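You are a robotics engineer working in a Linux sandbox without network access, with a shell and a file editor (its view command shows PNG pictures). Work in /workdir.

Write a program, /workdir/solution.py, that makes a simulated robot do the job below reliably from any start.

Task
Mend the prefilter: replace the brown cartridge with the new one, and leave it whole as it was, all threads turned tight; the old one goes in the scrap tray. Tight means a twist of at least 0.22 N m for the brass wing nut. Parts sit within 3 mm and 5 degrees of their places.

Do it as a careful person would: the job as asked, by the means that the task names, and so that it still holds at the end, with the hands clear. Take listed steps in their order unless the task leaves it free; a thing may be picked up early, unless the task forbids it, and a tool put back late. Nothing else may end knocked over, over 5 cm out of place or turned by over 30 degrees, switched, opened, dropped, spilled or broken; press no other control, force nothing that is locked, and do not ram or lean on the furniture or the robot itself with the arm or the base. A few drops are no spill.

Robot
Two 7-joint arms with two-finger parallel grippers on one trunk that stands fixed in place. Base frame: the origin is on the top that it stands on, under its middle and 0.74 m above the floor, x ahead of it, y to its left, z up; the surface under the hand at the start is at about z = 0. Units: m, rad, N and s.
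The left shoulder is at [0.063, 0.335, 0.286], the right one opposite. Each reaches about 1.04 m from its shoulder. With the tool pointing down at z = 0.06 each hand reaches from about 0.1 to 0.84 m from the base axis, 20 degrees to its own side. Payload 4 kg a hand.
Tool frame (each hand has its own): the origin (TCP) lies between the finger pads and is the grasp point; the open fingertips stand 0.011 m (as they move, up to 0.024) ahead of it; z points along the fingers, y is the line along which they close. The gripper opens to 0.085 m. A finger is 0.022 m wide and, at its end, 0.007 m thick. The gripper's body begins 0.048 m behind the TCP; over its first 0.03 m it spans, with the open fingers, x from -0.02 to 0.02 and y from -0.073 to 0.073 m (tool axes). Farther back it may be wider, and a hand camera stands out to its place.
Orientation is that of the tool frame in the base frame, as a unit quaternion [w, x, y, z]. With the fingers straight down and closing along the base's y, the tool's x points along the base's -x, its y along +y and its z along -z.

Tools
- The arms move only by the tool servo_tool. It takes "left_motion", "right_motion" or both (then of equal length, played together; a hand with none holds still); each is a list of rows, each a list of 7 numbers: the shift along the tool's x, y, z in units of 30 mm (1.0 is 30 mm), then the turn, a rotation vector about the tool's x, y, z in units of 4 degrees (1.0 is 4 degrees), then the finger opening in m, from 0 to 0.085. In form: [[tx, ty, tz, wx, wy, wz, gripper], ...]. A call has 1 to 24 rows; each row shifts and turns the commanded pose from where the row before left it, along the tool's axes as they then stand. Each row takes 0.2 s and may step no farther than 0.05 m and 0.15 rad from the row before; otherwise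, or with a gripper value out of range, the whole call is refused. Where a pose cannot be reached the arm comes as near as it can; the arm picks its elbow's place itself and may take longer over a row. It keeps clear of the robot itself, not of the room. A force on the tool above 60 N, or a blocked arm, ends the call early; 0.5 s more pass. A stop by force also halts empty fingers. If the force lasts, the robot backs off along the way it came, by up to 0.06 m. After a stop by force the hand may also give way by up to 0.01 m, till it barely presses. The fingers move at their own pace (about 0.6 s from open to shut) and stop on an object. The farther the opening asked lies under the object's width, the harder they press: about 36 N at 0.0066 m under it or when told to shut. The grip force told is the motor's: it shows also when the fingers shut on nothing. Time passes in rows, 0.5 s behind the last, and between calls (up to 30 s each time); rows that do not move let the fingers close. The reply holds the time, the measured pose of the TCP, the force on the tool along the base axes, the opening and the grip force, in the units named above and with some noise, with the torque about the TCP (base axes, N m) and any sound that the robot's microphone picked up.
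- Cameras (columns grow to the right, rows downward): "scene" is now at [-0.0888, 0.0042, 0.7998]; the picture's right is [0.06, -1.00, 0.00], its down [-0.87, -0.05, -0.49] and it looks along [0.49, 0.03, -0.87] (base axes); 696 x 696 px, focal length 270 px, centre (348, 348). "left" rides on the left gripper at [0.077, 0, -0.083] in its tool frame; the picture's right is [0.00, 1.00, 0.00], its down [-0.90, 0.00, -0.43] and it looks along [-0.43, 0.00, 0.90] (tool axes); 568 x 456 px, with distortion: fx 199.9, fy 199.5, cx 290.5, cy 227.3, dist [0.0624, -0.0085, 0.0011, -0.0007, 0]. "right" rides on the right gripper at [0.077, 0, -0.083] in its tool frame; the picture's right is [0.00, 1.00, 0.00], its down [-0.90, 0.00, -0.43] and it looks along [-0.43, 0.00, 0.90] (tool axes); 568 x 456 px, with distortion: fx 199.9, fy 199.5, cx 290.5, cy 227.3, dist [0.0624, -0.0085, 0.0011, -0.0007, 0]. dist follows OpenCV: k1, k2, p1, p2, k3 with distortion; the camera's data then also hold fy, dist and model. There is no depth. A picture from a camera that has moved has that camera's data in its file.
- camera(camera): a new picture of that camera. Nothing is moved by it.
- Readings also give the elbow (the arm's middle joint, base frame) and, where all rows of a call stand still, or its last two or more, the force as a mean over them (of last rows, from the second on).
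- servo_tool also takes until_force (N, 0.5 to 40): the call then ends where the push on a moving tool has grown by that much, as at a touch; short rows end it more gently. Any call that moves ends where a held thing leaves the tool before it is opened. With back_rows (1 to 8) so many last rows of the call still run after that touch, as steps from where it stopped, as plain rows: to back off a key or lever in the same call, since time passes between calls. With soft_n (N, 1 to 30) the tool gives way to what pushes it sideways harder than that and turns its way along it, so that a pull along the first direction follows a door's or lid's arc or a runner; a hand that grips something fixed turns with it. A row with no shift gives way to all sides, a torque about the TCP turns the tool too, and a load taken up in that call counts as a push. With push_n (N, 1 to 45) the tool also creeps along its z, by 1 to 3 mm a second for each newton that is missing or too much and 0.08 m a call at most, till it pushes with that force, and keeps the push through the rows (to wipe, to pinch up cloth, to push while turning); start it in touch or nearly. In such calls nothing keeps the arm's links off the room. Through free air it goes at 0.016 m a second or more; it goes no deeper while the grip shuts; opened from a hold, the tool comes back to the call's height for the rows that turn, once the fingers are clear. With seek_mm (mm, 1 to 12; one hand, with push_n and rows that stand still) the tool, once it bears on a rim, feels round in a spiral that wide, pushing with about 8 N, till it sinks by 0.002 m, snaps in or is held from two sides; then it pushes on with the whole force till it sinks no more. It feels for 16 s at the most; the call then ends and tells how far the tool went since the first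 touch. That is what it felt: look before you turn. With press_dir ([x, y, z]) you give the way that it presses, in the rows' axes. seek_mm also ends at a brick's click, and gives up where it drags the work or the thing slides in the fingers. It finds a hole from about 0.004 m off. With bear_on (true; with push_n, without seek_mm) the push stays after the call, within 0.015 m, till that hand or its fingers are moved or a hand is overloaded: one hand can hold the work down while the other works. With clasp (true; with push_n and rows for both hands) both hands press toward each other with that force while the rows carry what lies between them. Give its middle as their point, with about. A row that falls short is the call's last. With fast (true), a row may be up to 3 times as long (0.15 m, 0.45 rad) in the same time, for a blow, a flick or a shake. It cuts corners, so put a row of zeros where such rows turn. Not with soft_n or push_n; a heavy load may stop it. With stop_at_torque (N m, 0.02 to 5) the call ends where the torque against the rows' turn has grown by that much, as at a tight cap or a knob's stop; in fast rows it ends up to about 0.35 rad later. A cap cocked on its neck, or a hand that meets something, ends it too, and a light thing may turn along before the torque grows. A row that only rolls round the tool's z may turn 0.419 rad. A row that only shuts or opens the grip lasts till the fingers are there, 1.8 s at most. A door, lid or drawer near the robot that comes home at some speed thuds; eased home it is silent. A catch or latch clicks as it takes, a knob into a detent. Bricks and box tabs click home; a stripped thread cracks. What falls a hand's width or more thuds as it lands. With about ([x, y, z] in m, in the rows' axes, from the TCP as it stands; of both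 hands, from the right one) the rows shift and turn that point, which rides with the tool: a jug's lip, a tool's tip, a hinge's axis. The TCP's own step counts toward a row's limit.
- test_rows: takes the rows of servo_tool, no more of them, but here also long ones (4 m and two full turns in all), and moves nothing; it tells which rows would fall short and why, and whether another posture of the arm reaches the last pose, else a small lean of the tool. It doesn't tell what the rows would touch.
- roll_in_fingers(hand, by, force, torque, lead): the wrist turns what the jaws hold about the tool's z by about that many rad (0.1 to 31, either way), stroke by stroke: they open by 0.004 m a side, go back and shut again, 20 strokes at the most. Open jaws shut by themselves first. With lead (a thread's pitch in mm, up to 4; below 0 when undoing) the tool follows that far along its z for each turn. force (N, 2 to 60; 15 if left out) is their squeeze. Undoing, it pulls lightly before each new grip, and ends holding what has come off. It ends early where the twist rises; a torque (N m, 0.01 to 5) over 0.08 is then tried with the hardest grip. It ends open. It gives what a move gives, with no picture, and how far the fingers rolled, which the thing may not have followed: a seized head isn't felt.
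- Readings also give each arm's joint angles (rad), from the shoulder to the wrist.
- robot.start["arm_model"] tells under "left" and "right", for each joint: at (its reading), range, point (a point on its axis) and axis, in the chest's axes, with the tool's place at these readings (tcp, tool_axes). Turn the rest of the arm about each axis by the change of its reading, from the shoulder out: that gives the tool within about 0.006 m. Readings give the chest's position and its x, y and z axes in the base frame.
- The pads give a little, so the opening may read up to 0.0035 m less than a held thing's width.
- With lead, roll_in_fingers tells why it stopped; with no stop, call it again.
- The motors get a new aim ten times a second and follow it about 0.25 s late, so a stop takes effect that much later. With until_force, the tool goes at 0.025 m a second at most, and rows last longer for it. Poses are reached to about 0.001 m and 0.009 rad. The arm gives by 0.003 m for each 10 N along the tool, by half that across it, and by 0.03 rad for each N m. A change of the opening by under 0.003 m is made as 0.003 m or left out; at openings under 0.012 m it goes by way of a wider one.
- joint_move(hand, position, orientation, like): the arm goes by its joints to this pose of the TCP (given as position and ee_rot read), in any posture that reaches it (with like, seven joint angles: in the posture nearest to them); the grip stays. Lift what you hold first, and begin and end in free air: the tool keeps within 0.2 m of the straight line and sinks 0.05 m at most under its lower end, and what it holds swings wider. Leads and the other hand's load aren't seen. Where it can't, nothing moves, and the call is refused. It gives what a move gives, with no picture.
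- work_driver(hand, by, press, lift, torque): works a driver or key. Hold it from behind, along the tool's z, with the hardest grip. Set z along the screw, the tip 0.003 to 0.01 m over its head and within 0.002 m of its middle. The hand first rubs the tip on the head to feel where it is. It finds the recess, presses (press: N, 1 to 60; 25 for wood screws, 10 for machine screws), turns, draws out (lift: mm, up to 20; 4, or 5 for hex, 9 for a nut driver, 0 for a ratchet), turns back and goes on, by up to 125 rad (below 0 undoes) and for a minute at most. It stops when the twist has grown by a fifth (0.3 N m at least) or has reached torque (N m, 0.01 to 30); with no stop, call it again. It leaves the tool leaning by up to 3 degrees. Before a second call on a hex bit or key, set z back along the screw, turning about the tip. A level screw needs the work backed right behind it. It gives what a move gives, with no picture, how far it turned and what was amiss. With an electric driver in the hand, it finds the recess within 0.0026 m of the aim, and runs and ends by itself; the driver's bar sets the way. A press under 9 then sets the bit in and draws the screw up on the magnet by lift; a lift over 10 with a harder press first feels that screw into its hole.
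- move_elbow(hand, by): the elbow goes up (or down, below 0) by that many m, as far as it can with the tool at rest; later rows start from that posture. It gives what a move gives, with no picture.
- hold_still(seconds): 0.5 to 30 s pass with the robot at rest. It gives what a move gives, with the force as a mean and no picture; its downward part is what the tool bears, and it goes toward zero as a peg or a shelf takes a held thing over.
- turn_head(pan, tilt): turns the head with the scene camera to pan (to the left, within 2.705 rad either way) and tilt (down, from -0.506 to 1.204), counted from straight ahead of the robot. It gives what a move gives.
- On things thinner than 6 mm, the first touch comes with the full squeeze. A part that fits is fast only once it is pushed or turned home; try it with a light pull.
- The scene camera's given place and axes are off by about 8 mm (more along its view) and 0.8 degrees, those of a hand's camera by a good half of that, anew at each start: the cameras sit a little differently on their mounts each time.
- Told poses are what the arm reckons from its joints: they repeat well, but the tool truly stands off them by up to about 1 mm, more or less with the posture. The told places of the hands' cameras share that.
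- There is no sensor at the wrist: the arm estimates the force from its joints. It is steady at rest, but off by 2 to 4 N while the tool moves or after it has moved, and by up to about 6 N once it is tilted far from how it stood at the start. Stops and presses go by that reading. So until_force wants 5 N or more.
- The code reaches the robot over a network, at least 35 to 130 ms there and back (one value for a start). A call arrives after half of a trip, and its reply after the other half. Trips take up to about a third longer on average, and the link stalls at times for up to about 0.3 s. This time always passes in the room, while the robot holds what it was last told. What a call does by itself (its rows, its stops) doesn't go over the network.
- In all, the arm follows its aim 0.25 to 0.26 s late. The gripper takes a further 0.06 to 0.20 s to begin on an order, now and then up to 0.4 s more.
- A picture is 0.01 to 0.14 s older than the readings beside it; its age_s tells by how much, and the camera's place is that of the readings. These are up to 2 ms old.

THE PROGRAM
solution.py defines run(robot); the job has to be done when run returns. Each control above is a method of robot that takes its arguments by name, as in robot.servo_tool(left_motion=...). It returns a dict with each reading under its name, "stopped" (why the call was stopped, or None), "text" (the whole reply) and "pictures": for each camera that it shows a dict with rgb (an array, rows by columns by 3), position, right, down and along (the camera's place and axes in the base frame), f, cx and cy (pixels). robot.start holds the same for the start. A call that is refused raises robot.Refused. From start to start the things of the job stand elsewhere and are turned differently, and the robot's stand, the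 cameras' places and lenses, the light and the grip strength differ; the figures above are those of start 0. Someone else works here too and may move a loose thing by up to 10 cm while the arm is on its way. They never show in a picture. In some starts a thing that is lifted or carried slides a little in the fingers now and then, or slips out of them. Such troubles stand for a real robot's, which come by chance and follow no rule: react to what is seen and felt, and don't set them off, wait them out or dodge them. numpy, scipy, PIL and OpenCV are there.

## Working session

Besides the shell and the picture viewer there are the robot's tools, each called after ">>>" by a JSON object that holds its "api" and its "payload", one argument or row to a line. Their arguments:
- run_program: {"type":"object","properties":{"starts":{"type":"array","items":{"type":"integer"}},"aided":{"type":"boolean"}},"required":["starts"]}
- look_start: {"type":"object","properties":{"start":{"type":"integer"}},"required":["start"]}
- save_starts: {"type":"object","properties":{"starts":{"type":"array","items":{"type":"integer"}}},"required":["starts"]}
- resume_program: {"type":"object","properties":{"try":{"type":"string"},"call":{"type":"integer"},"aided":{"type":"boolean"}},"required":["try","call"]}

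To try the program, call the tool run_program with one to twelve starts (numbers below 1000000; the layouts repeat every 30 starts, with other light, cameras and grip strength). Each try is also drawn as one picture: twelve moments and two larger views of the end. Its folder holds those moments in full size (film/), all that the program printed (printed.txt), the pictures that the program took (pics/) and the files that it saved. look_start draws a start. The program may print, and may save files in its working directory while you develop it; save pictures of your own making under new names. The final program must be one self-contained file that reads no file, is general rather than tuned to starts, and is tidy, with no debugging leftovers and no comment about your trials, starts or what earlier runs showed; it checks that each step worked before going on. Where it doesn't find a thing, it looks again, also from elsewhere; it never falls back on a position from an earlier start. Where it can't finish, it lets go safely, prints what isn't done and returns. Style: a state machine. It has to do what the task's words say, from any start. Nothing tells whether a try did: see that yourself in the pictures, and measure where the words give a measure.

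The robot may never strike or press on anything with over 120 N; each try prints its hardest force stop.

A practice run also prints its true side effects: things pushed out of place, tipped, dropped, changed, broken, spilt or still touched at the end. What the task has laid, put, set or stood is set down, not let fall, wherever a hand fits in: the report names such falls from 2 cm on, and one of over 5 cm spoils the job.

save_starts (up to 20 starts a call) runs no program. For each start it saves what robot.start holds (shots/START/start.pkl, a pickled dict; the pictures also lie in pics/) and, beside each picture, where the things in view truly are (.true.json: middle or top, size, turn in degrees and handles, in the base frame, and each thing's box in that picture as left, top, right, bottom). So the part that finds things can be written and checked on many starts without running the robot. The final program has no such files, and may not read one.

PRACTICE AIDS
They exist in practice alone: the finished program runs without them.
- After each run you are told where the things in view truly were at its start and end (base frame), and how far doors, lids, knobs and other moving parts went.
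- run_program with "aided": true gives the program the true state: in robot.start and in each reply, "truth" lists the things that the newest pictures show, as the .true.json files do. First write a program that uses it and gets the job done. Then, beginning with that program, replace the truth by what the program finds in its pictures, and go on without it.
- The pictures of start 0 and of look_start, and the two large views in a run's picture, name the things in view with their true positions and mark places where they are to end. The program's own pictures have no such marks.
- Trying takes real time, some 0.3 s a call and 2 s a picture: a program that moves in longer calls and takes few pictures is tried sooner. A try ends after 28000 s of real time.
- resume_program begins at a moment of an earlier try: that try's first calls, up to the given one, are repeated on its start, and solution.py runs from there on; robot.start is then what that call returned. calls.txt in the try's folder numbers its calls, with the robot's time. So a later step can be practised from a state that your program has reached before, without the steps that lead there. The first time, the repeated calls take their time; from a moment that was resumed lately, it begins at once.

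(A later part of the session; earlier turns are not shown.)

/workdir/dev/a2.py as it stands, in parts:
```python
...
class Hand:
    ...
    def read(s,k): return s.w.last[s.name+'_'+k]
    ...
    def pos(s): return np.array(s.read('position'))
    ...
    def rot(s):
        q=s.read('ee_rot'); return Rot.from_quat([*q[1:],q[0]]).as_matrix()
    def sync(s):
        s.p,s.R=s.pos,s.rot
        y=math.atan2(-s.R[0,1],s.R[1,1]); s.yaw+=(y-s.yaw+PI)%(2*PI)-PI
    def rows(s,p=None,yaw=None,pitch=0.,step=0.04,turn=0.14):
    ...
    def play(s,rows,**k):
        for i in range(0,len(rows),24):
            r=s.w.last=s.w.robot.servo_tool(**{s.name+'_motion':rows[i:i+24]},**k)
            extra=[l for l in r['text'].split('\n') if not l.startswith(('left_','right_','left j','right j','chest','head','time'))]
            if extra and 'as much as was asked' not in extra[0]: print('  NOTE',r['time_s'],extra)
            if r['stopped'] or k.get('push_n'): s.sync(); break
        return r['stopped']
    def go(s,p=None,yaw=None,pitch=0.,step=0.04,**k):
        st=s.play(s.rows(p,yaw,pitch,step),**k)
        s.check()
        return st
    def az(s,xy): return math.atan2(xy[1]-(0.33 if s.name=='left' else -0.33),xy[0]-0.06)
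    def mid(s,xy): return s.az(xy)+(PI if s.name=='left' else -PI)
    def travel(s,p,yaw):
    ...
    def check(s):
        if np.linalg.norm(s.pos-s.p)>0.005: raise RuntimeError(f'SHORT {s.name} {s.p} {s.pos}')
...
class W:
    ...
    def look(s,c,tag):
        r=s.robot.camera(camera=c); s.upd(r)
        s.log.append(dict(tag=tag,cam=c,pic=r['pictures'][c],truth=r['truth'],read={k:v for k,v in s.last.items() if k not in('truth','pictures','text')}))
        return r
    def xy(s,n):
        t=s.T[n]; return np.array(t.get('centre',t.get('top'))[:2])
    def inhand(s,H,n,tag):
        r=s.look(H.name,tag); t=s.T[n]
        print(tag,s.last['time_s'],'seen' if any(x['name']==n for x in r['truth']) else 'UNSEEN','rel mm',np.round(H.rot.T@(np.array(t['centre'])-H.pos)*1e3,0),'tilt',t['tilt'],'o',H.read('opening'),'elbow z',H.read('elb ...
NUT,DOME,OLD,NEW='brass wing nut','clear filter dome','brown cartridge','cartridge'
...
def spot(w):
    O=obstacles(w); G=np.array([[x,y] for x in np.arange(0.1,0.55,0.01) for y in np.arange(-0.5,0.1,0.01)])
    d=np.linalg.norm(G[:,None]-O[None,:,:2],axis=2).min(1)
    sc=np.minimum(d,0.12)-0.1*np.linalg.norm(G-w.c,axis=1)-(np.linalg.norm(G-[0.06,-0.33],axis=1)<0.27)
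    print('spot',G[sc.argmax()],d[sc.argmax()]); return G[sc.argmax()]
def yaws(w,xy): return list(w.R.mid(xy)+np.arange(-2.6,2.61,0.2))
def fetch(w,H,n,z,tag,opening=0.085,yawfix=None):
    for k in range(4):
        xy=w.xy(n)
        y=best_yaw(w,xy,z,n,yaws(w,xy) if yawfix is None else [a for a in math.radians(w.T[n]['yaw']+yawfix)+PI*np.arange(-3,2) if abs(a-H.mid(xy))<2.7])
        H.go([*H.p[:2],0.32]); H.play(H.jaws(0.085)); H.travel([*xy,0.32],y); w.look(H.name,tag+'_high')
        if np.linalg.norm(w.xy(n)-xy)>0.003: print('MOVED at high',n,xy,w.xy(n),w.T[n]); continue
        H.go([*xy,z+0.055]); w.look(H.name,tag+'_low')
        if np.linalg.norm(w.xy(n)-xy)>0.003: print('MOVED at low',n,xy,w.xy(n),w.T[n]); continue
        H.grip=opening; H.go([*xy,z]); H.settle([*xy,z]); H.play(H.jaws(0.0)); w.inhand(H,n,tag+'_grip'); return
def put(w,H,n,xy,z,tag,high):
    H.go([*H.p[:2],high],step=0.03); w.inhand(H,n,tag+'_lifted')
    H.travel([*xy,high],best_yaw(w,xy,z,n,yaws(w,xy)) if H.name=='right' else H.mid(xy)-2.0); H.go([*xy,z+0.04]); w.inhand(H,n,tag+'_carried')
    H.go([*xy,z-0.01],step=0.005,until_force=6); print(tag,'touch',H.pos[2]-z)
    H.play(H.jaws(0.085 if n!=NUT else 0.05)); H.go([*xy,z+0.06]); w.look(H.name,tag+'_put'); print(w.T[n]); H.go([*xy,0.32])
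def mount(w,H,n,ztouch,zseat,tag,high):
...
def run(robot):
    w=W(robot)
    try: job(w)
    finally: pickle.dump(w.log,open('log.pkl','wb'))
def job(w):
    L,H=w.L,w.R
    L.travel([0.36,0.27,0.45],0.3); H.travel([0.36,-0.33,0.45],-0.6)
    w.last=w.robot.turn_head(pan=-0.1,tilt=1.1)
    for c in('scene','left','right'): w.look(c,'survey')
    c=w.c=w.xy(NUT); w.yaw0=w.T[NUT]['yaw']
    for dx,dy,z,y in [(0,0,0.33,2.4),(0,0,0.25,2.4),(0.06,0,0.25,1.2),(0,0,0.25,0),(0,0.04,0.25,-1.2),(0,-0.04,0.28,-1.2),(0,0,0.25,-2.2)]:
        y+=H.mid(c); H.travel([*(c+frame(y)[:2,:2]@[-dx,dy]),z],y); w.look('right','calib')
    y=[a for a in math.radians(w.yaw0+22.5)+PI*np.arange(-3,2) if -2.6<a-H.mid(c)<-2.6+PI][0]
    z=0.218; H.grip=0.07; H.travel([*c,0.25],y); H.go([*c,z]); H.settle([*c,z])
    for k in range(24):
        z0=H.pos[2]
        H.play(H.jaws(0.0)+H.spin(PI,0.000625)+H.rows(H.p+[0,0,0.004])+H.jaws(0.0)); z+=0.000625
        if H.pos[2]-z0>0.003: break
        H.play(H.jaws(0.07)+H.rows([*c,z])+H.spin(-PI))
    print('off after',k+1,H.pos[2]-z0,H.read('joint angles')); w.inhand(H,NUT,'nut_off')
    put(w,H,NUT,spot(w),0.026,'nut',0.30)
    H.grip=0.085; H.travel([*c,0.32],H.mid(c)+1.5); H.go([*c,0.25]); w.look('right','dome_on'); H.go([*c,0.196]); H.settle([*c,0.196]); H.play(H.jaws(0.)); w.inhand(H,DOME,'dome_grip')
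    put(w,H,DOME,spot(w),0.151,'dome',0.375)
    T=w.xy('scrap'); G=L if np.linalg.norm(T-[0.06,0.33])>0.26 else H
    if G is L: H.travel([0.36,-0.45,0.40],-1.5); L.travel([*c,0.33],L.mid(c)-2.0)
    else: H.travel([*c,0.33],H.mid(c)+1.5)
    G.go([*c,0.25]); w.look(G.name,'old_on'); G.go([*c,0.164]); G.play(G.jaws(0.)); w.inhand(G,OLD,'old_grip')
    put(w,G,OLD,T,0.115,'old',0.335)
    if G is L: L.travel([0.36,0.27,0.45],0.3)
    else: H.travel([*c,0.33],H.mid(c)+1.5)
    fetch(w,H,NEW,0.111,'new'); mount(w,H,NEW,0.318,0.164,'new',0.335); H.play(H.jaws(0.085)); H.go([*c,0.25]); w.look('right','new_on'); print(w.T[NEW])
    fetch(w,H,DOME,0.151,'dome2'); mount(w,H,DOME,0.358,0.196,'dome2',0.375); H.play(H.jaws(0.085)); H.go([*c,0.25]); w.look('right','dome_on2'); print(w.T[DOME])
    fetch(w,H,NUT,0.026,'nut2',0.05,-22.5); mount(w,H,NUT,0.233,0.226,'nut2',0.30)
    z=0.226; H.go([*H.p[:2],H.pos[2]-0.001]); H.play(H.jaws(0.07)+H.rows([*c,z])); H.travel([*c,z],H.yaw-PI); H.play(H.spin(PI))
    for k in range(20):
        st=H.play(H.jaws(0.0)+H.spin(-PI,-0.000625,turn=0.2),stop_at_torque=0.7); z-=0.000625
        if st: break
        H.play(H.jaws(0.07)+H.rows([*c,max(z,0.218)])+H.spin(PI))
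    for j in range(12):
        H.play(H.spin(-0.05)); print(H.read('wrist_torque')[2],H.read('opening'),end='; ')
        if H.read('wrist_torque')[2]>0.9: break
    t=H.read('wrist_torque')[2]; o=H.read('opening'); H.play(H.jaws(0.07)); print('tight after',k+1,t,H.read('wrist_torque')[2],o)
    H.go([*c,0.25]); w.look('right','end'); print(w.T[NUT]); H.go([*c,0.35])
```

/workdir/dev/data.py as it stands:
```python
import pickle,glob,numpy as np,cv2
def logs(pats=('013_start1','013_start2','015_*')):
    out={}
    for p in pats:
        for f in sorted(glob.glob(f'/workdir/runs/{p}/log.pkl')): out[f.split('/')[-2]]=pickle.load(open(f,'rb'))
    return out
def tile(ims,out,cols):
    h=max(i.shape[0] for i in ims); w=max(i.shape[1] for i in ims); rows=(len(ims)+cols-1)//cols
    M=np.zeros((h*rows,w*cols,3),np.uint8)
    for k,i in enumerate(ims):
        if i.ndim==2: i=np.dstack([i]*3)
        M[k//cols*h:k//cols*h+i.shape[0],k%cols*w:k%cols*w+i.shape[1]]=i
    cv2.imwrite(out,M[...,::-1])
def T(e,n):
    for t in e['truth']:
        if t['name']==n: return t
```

View /workdir/dev/m1.png

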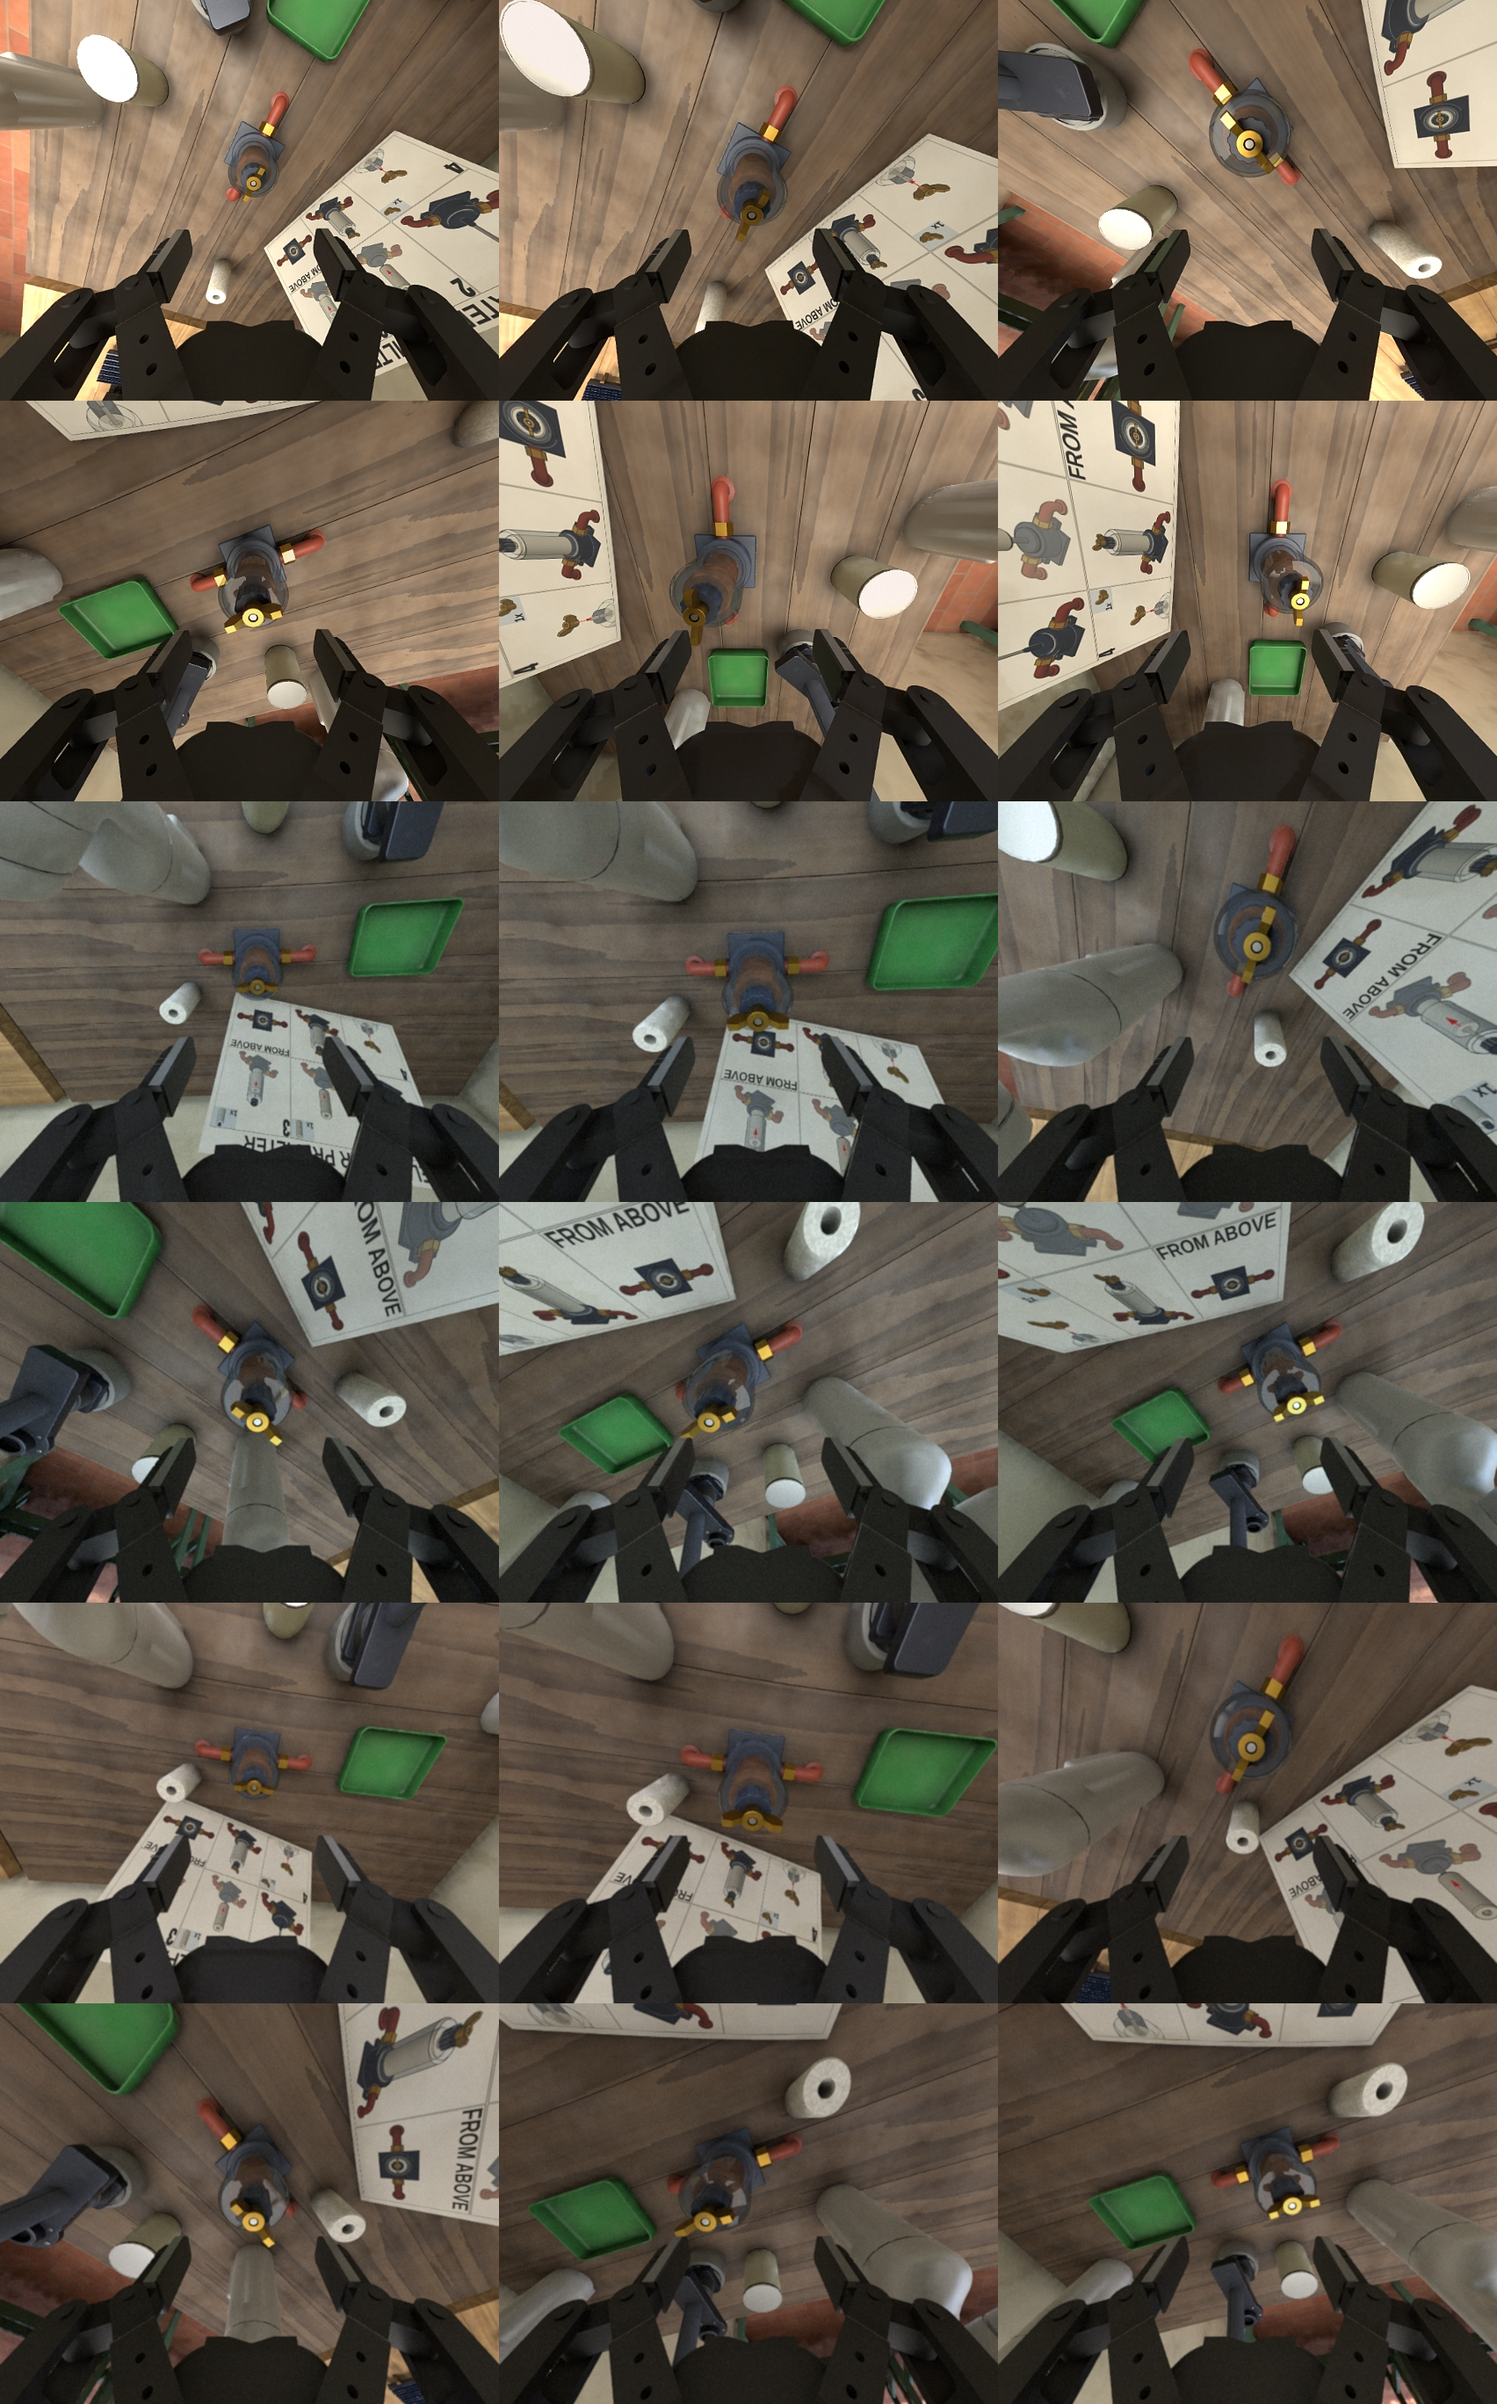

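```bash
cd /workdir; cat > dev/v.py <<'E'
import math, numpy as np, cv2
from scipy.spatial.transform import Rotation as Rot
class View:
    def __init__(s,pic,fix=None):
        s.rgb=np.asarray(pic['rgb'])
        s.R0=np.array([pic['right'],pic['down'],pic['along']],float).T; s.p0=np.array(pic['position'],float)
        s.f=np.array([pic['f'],pic.get('fy',pic['f'])]); s.c=np.array([pic['cx'],pic['cy']]); s.dist=np.array(pic.get('dist',[0]*5),float)
        s.set(np.zeros(6) if fix is None else fix)
    def set(s,fix):
        s.p=s.p0+s.R0@fix[:3]; s.R=s.R0@Rot.from_rotvec(fix[3:]).as_matrix()
    def project(s,P):
        q=(np.asarray(P,float)-s.p)@s.R; z=np.maximum(q[...,2],1e-3); x,y=np.clip(q[...,0]/z,-2,2),np.clip(q[...,1]/z,-2,2)
        k1,k2,p1,p2,k3=s.dist; r=np.minimum(x*x+y*y,4); g=1+r*(k1+r*(k2+r*k3))
        return np.stack([x*g+2*p1*x*y+p2*(r+2*x*x),y*g+p1*(r+2*y*y)+2*p2*x*y],-1)*s.f+s.c
    def sample(s,img,P):
        uv=s.project(P).astype(np.float32)
        return cv2.remap(img,uv[...,0],uv[...,1],cv2.INTER_LINEAR)
def grid(c,half,res,z,yaw=0.):
    a=np.arange(-round(half/res),round(half/res)+1)*res; X,Y=np.meshgrid(a,a,indexing='ij')
    co,si=math.cos(yaw),math.sin(yaw)
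    return np.stack([c[0]+co*X-si*Y,c[1]+si*X+co*Y,np.full_like(X,z)],-1)
E
python -c "
import sys; sys.path.insert(0,'dev')
from data import *; from v import *
Ls=logs()
l=Ls['013_start1']; print(l[0]['pic'].keys(), {k:v for k,v in l[1]['pic'].items() if k!='rgb'})
ims=[]
for k in ('013_start1','015_start7'):
  l=Ls[k]; es=[e for e in l if e['tag']=='calib']; t=T(es[0],'brass wing nut')
  for e in es[:7]:
    v=View(e['pic']); ims.append(v.sample(v.rgb,grid(t['centre'],0.03,0.00025,0.207,math.radians(t['yaw']))))
  for e in es[:7]:
    v=View(e['pic']); ims.append(v.sample(v.rgb,grid(t['centre'],0.15,0.00125,0.03,math.radians(t['yaw']))))
tile(ims,'dev/m1.png',7)
"
```

```text
dict_keys(['position', 'right', 'down', 'along', 'f', 'cx', 'cy', 'age_s', 'rgb']) {'position': array([0.2824, 0.3287, 0.5327]), 'right': array([0.0023, 1.    , 0.0025]), 'down': array([ 0.902 , -0.0032,  0.4316]), 'along': array([ 0.4316,  0.0013, -0.902 ]), 'f': 199.9, 'cx': 290.5, 'cy': 227.3, 'fy': 199.5, 'dist': array([ 0.0624, -0.0085,  0.0011, -0.0007,  0.    ]), 'model': 'radial', 'age_s': 0.083}
```

View /workdir/dev/m1.png

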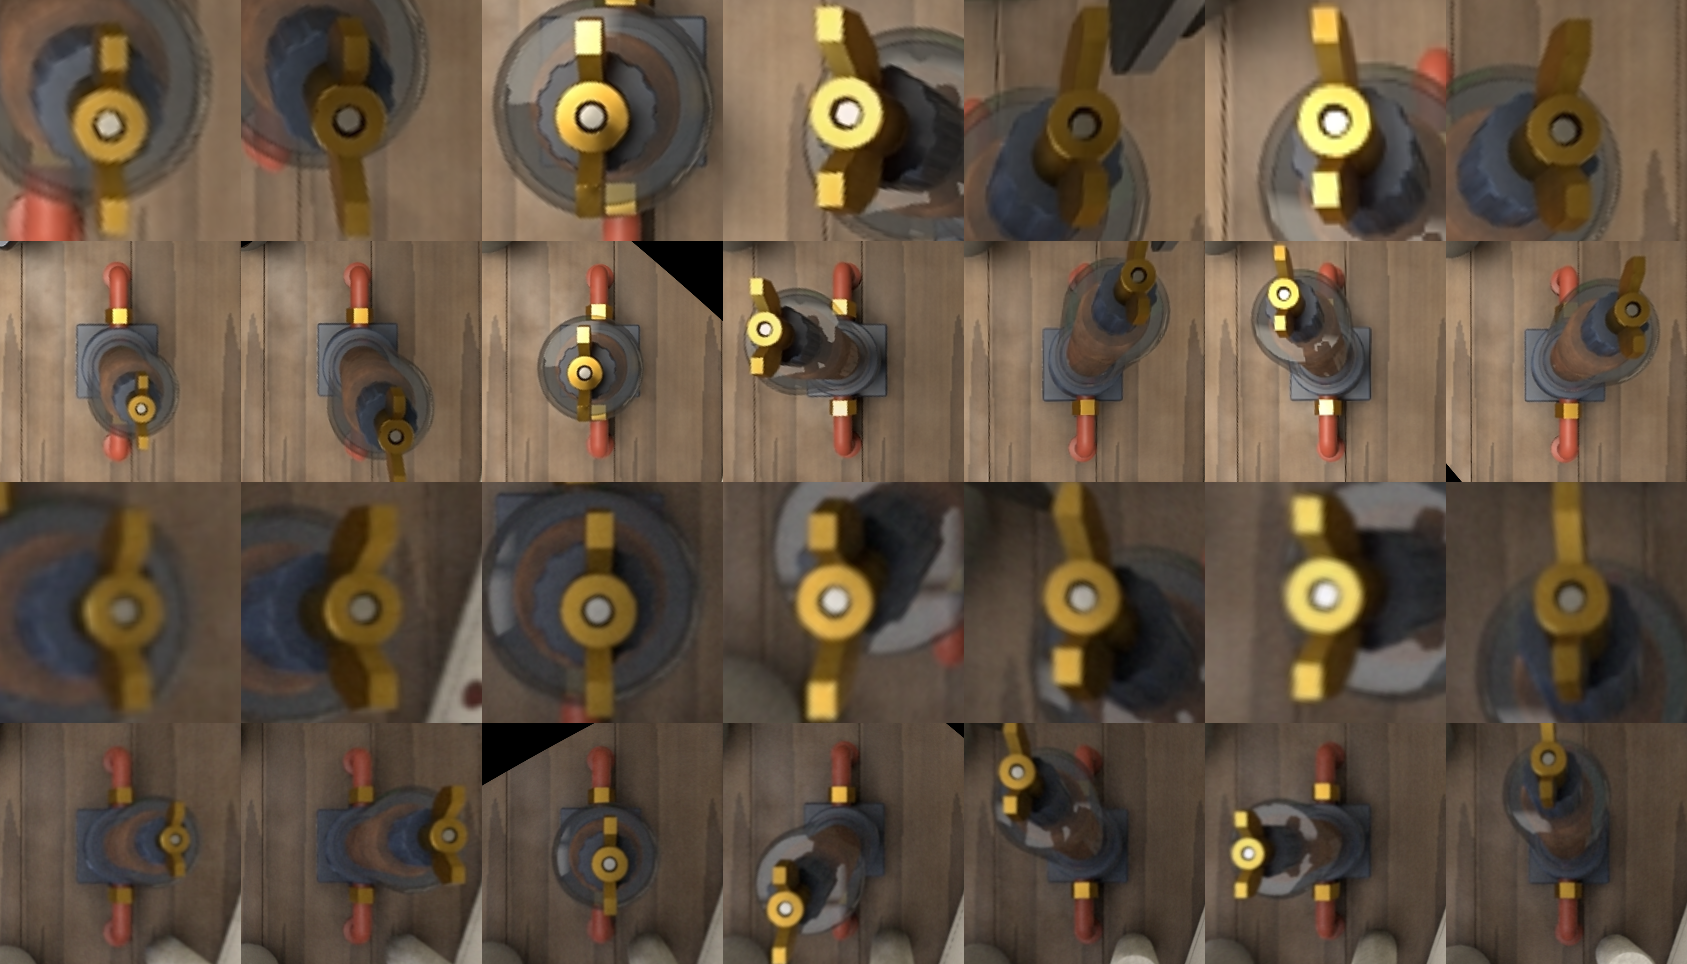

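```bash
cd /workdir; python -c "
import sys; sys.path.insert(0,'dev')
from data import *; from v import *
Ls=logs()
N,D,O,C='brass wing nut','clear filter dome','brown cartridge','cartridge'
ims=[]
for k,l in Ls.items():
  for tag,n,dz,h in [('nut2_high',N,-.008,.035),('nut2_low',N,-.008,.035),('nut2_carried',N,-.008,.035),('dome_on',D,0,.035),('dome2_high',D,0,.035),('dome2_low',D,0,.035),('dome_carried',D,0,.035),('old_on',O,0,.04),('old_carried',O,0,.04),('new_high',C,0,.04),('new_carried',C,0,.04)]:
    es=[e for e in l if e['tag']==tag and T(e,n)]
    if not es: ims.append(np.zeros((161,161,3),np.uint8)); continue
    e=es[-1]; t=T(e,n); v=View(e['pic']); ims.append(v.sample(v.rgb,grid(t['centre'],h,h/80,t['foot_top_z'][1]+dz)))
tile(ims,'dev/m1.png',11)
"
```

```text
(no output)
```

View /workdir/dev/m1.png

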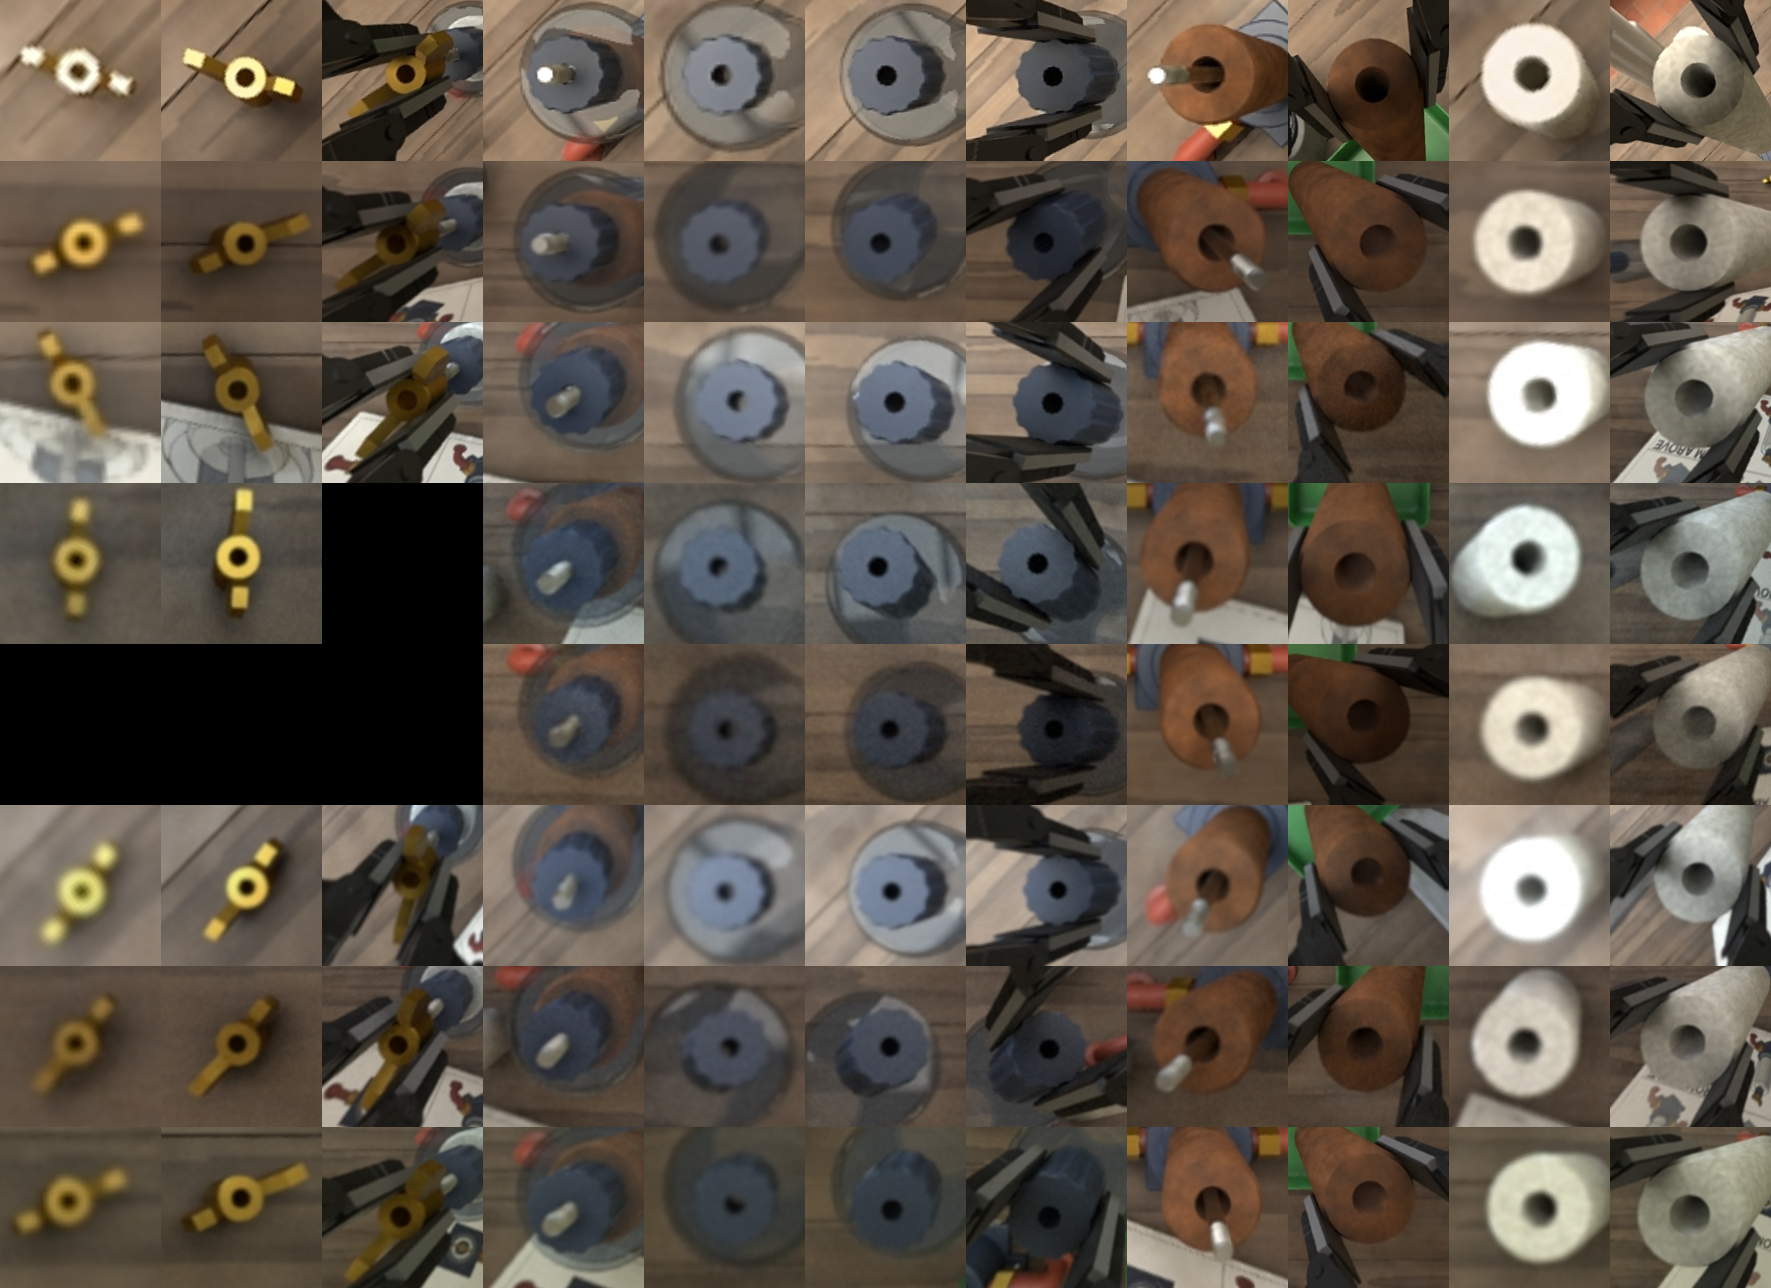

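```bash
cd /workdir; python - <<'E'
s=open('dev/a2.py').read()
s=s.replace("""        s.check()
        return st
""","""        if st and 'left the tool' in st: raise RuntimeError('SLIP')
        if np.linalg.norm(s.pos-s.p)>0.003 and not st:
            t=s.p.copy(); s.sync(); s.play(s.rows(t)); 
        s.check()
        return st
""")
s=s.replace("""    try: job(w)
""","""    try: job(w)
    except RuntimeError as e:
        print('ERR',e,w.last['time_s'],w.R.pos,w.L.pos); w.look('right','slip'); w.look('left','slip')
        w.last=robot.hold_still(seconds=2); w.look('scene','slip')
        for H,p,y in((w.R,[0.36,-0.33,0.45],-0.6),(w.L,[0.36,0.27,0.45],0.3)):
            H.sync(); H.play(H.rows([*H.p[:2],0.40])); H.travel(p,y)
        for c in('scene','left','right'): w.look(c,'slipsurvey')
        for n in(NUT,DOME,OLD,NEW): print(n[:9],w.T[n]['centre'],w.T[n]['tilt'])
""")
s=s.replace("""[(0,0,0.33,2.4),(0,0,0.25,2.4),(0.06,0,0.25,1.2),(0,0,0.25,0),(0,0.04,0.25,-1.2),(0,-0.04,0.28,-1.2),(0,0,0.25,-2.2)]""",
"""[(0.077,0,0.36,2.0),(0,0,0.257,2.4),(0.077,0,0.257,1.3),(0,0,0.257,0.2),(0,0.05,0.32,-0.6),(0.077,0,0.257,-1.7),(0,0,0.257,-2.0)]""")
s=s.replace("""        print(tag,s.last['time_s'],'seen' if any(x['name']==n for x in r['truth']) else 'UNSEEN','rel mm',np.round(H.rot.T@(np.array(t['centre'])-H.pos)*1e3,0),'tilt',t['tilt'],'o',H.read('opening'),'elbow z',H.read('elbow')[2])""",
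"""        rel=H.rot.T@(np.array(t['centre'])-H.pos)*1e3
        if tag.endswith(('grip','off')): s.rel=rel
        if np.linalg.norm(rel-s.rel)>1.9 or t['tilt']>1: print('SLIDE',tag,s.last['time_s'],np.round(rel-s.rel,0),'tilt',t['tilt'],'o',H.read('opening'))
        if H.read('opening')<0.004: raise RuntimeError('SLIP at '+tag)""")
s=s.replace("print('spot',G[sc.argmax()],d[sc.argmax()]); ","")
s=s.replace("; print(w.T[n]); H.go","; H.go").replace("; print(w.T[NEW])","").replace("; print(w.T[DOME])","").replace("print(w.T[NUT]);","print(w.T[NUT]['centre']);")
s=s.replace("; print(H.read('wrist_torque')[2],H.read('opening'),end='; ')","").replace(",H.read('joint angles')); w.inhand","); w.inhand")
s=s.replace("; print(tag,'touch',H.pos[2]-z)","")
s=s.replace("n,xy,w.xy(n),w.T[n])","n,xy,w.xy(n))")
s=s.replace("H.go([*xy,z+0.055]); w.look","H.go([*xy,z+0.045]); w.look")
s=s.replace("H.travel([*xy,0.32],y); w.look(H.name,tag+'_high')","H.travel([*xy,0.32],y); w.look(H.name,tag+'_high')")
s=s.replace("pickle.dump(w.log,open('log.pkl','wb'))","pickle.dump(w.log,open('log.pkl','wb'))")
open('dev/a3.py','w').write(s); open('solution.py','w').write(s)
E
df -h /workdir | tail -1; du -sh runs
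```

```text
/dev/vda        252G  2.1G   80G   3% /
580M	runs
```

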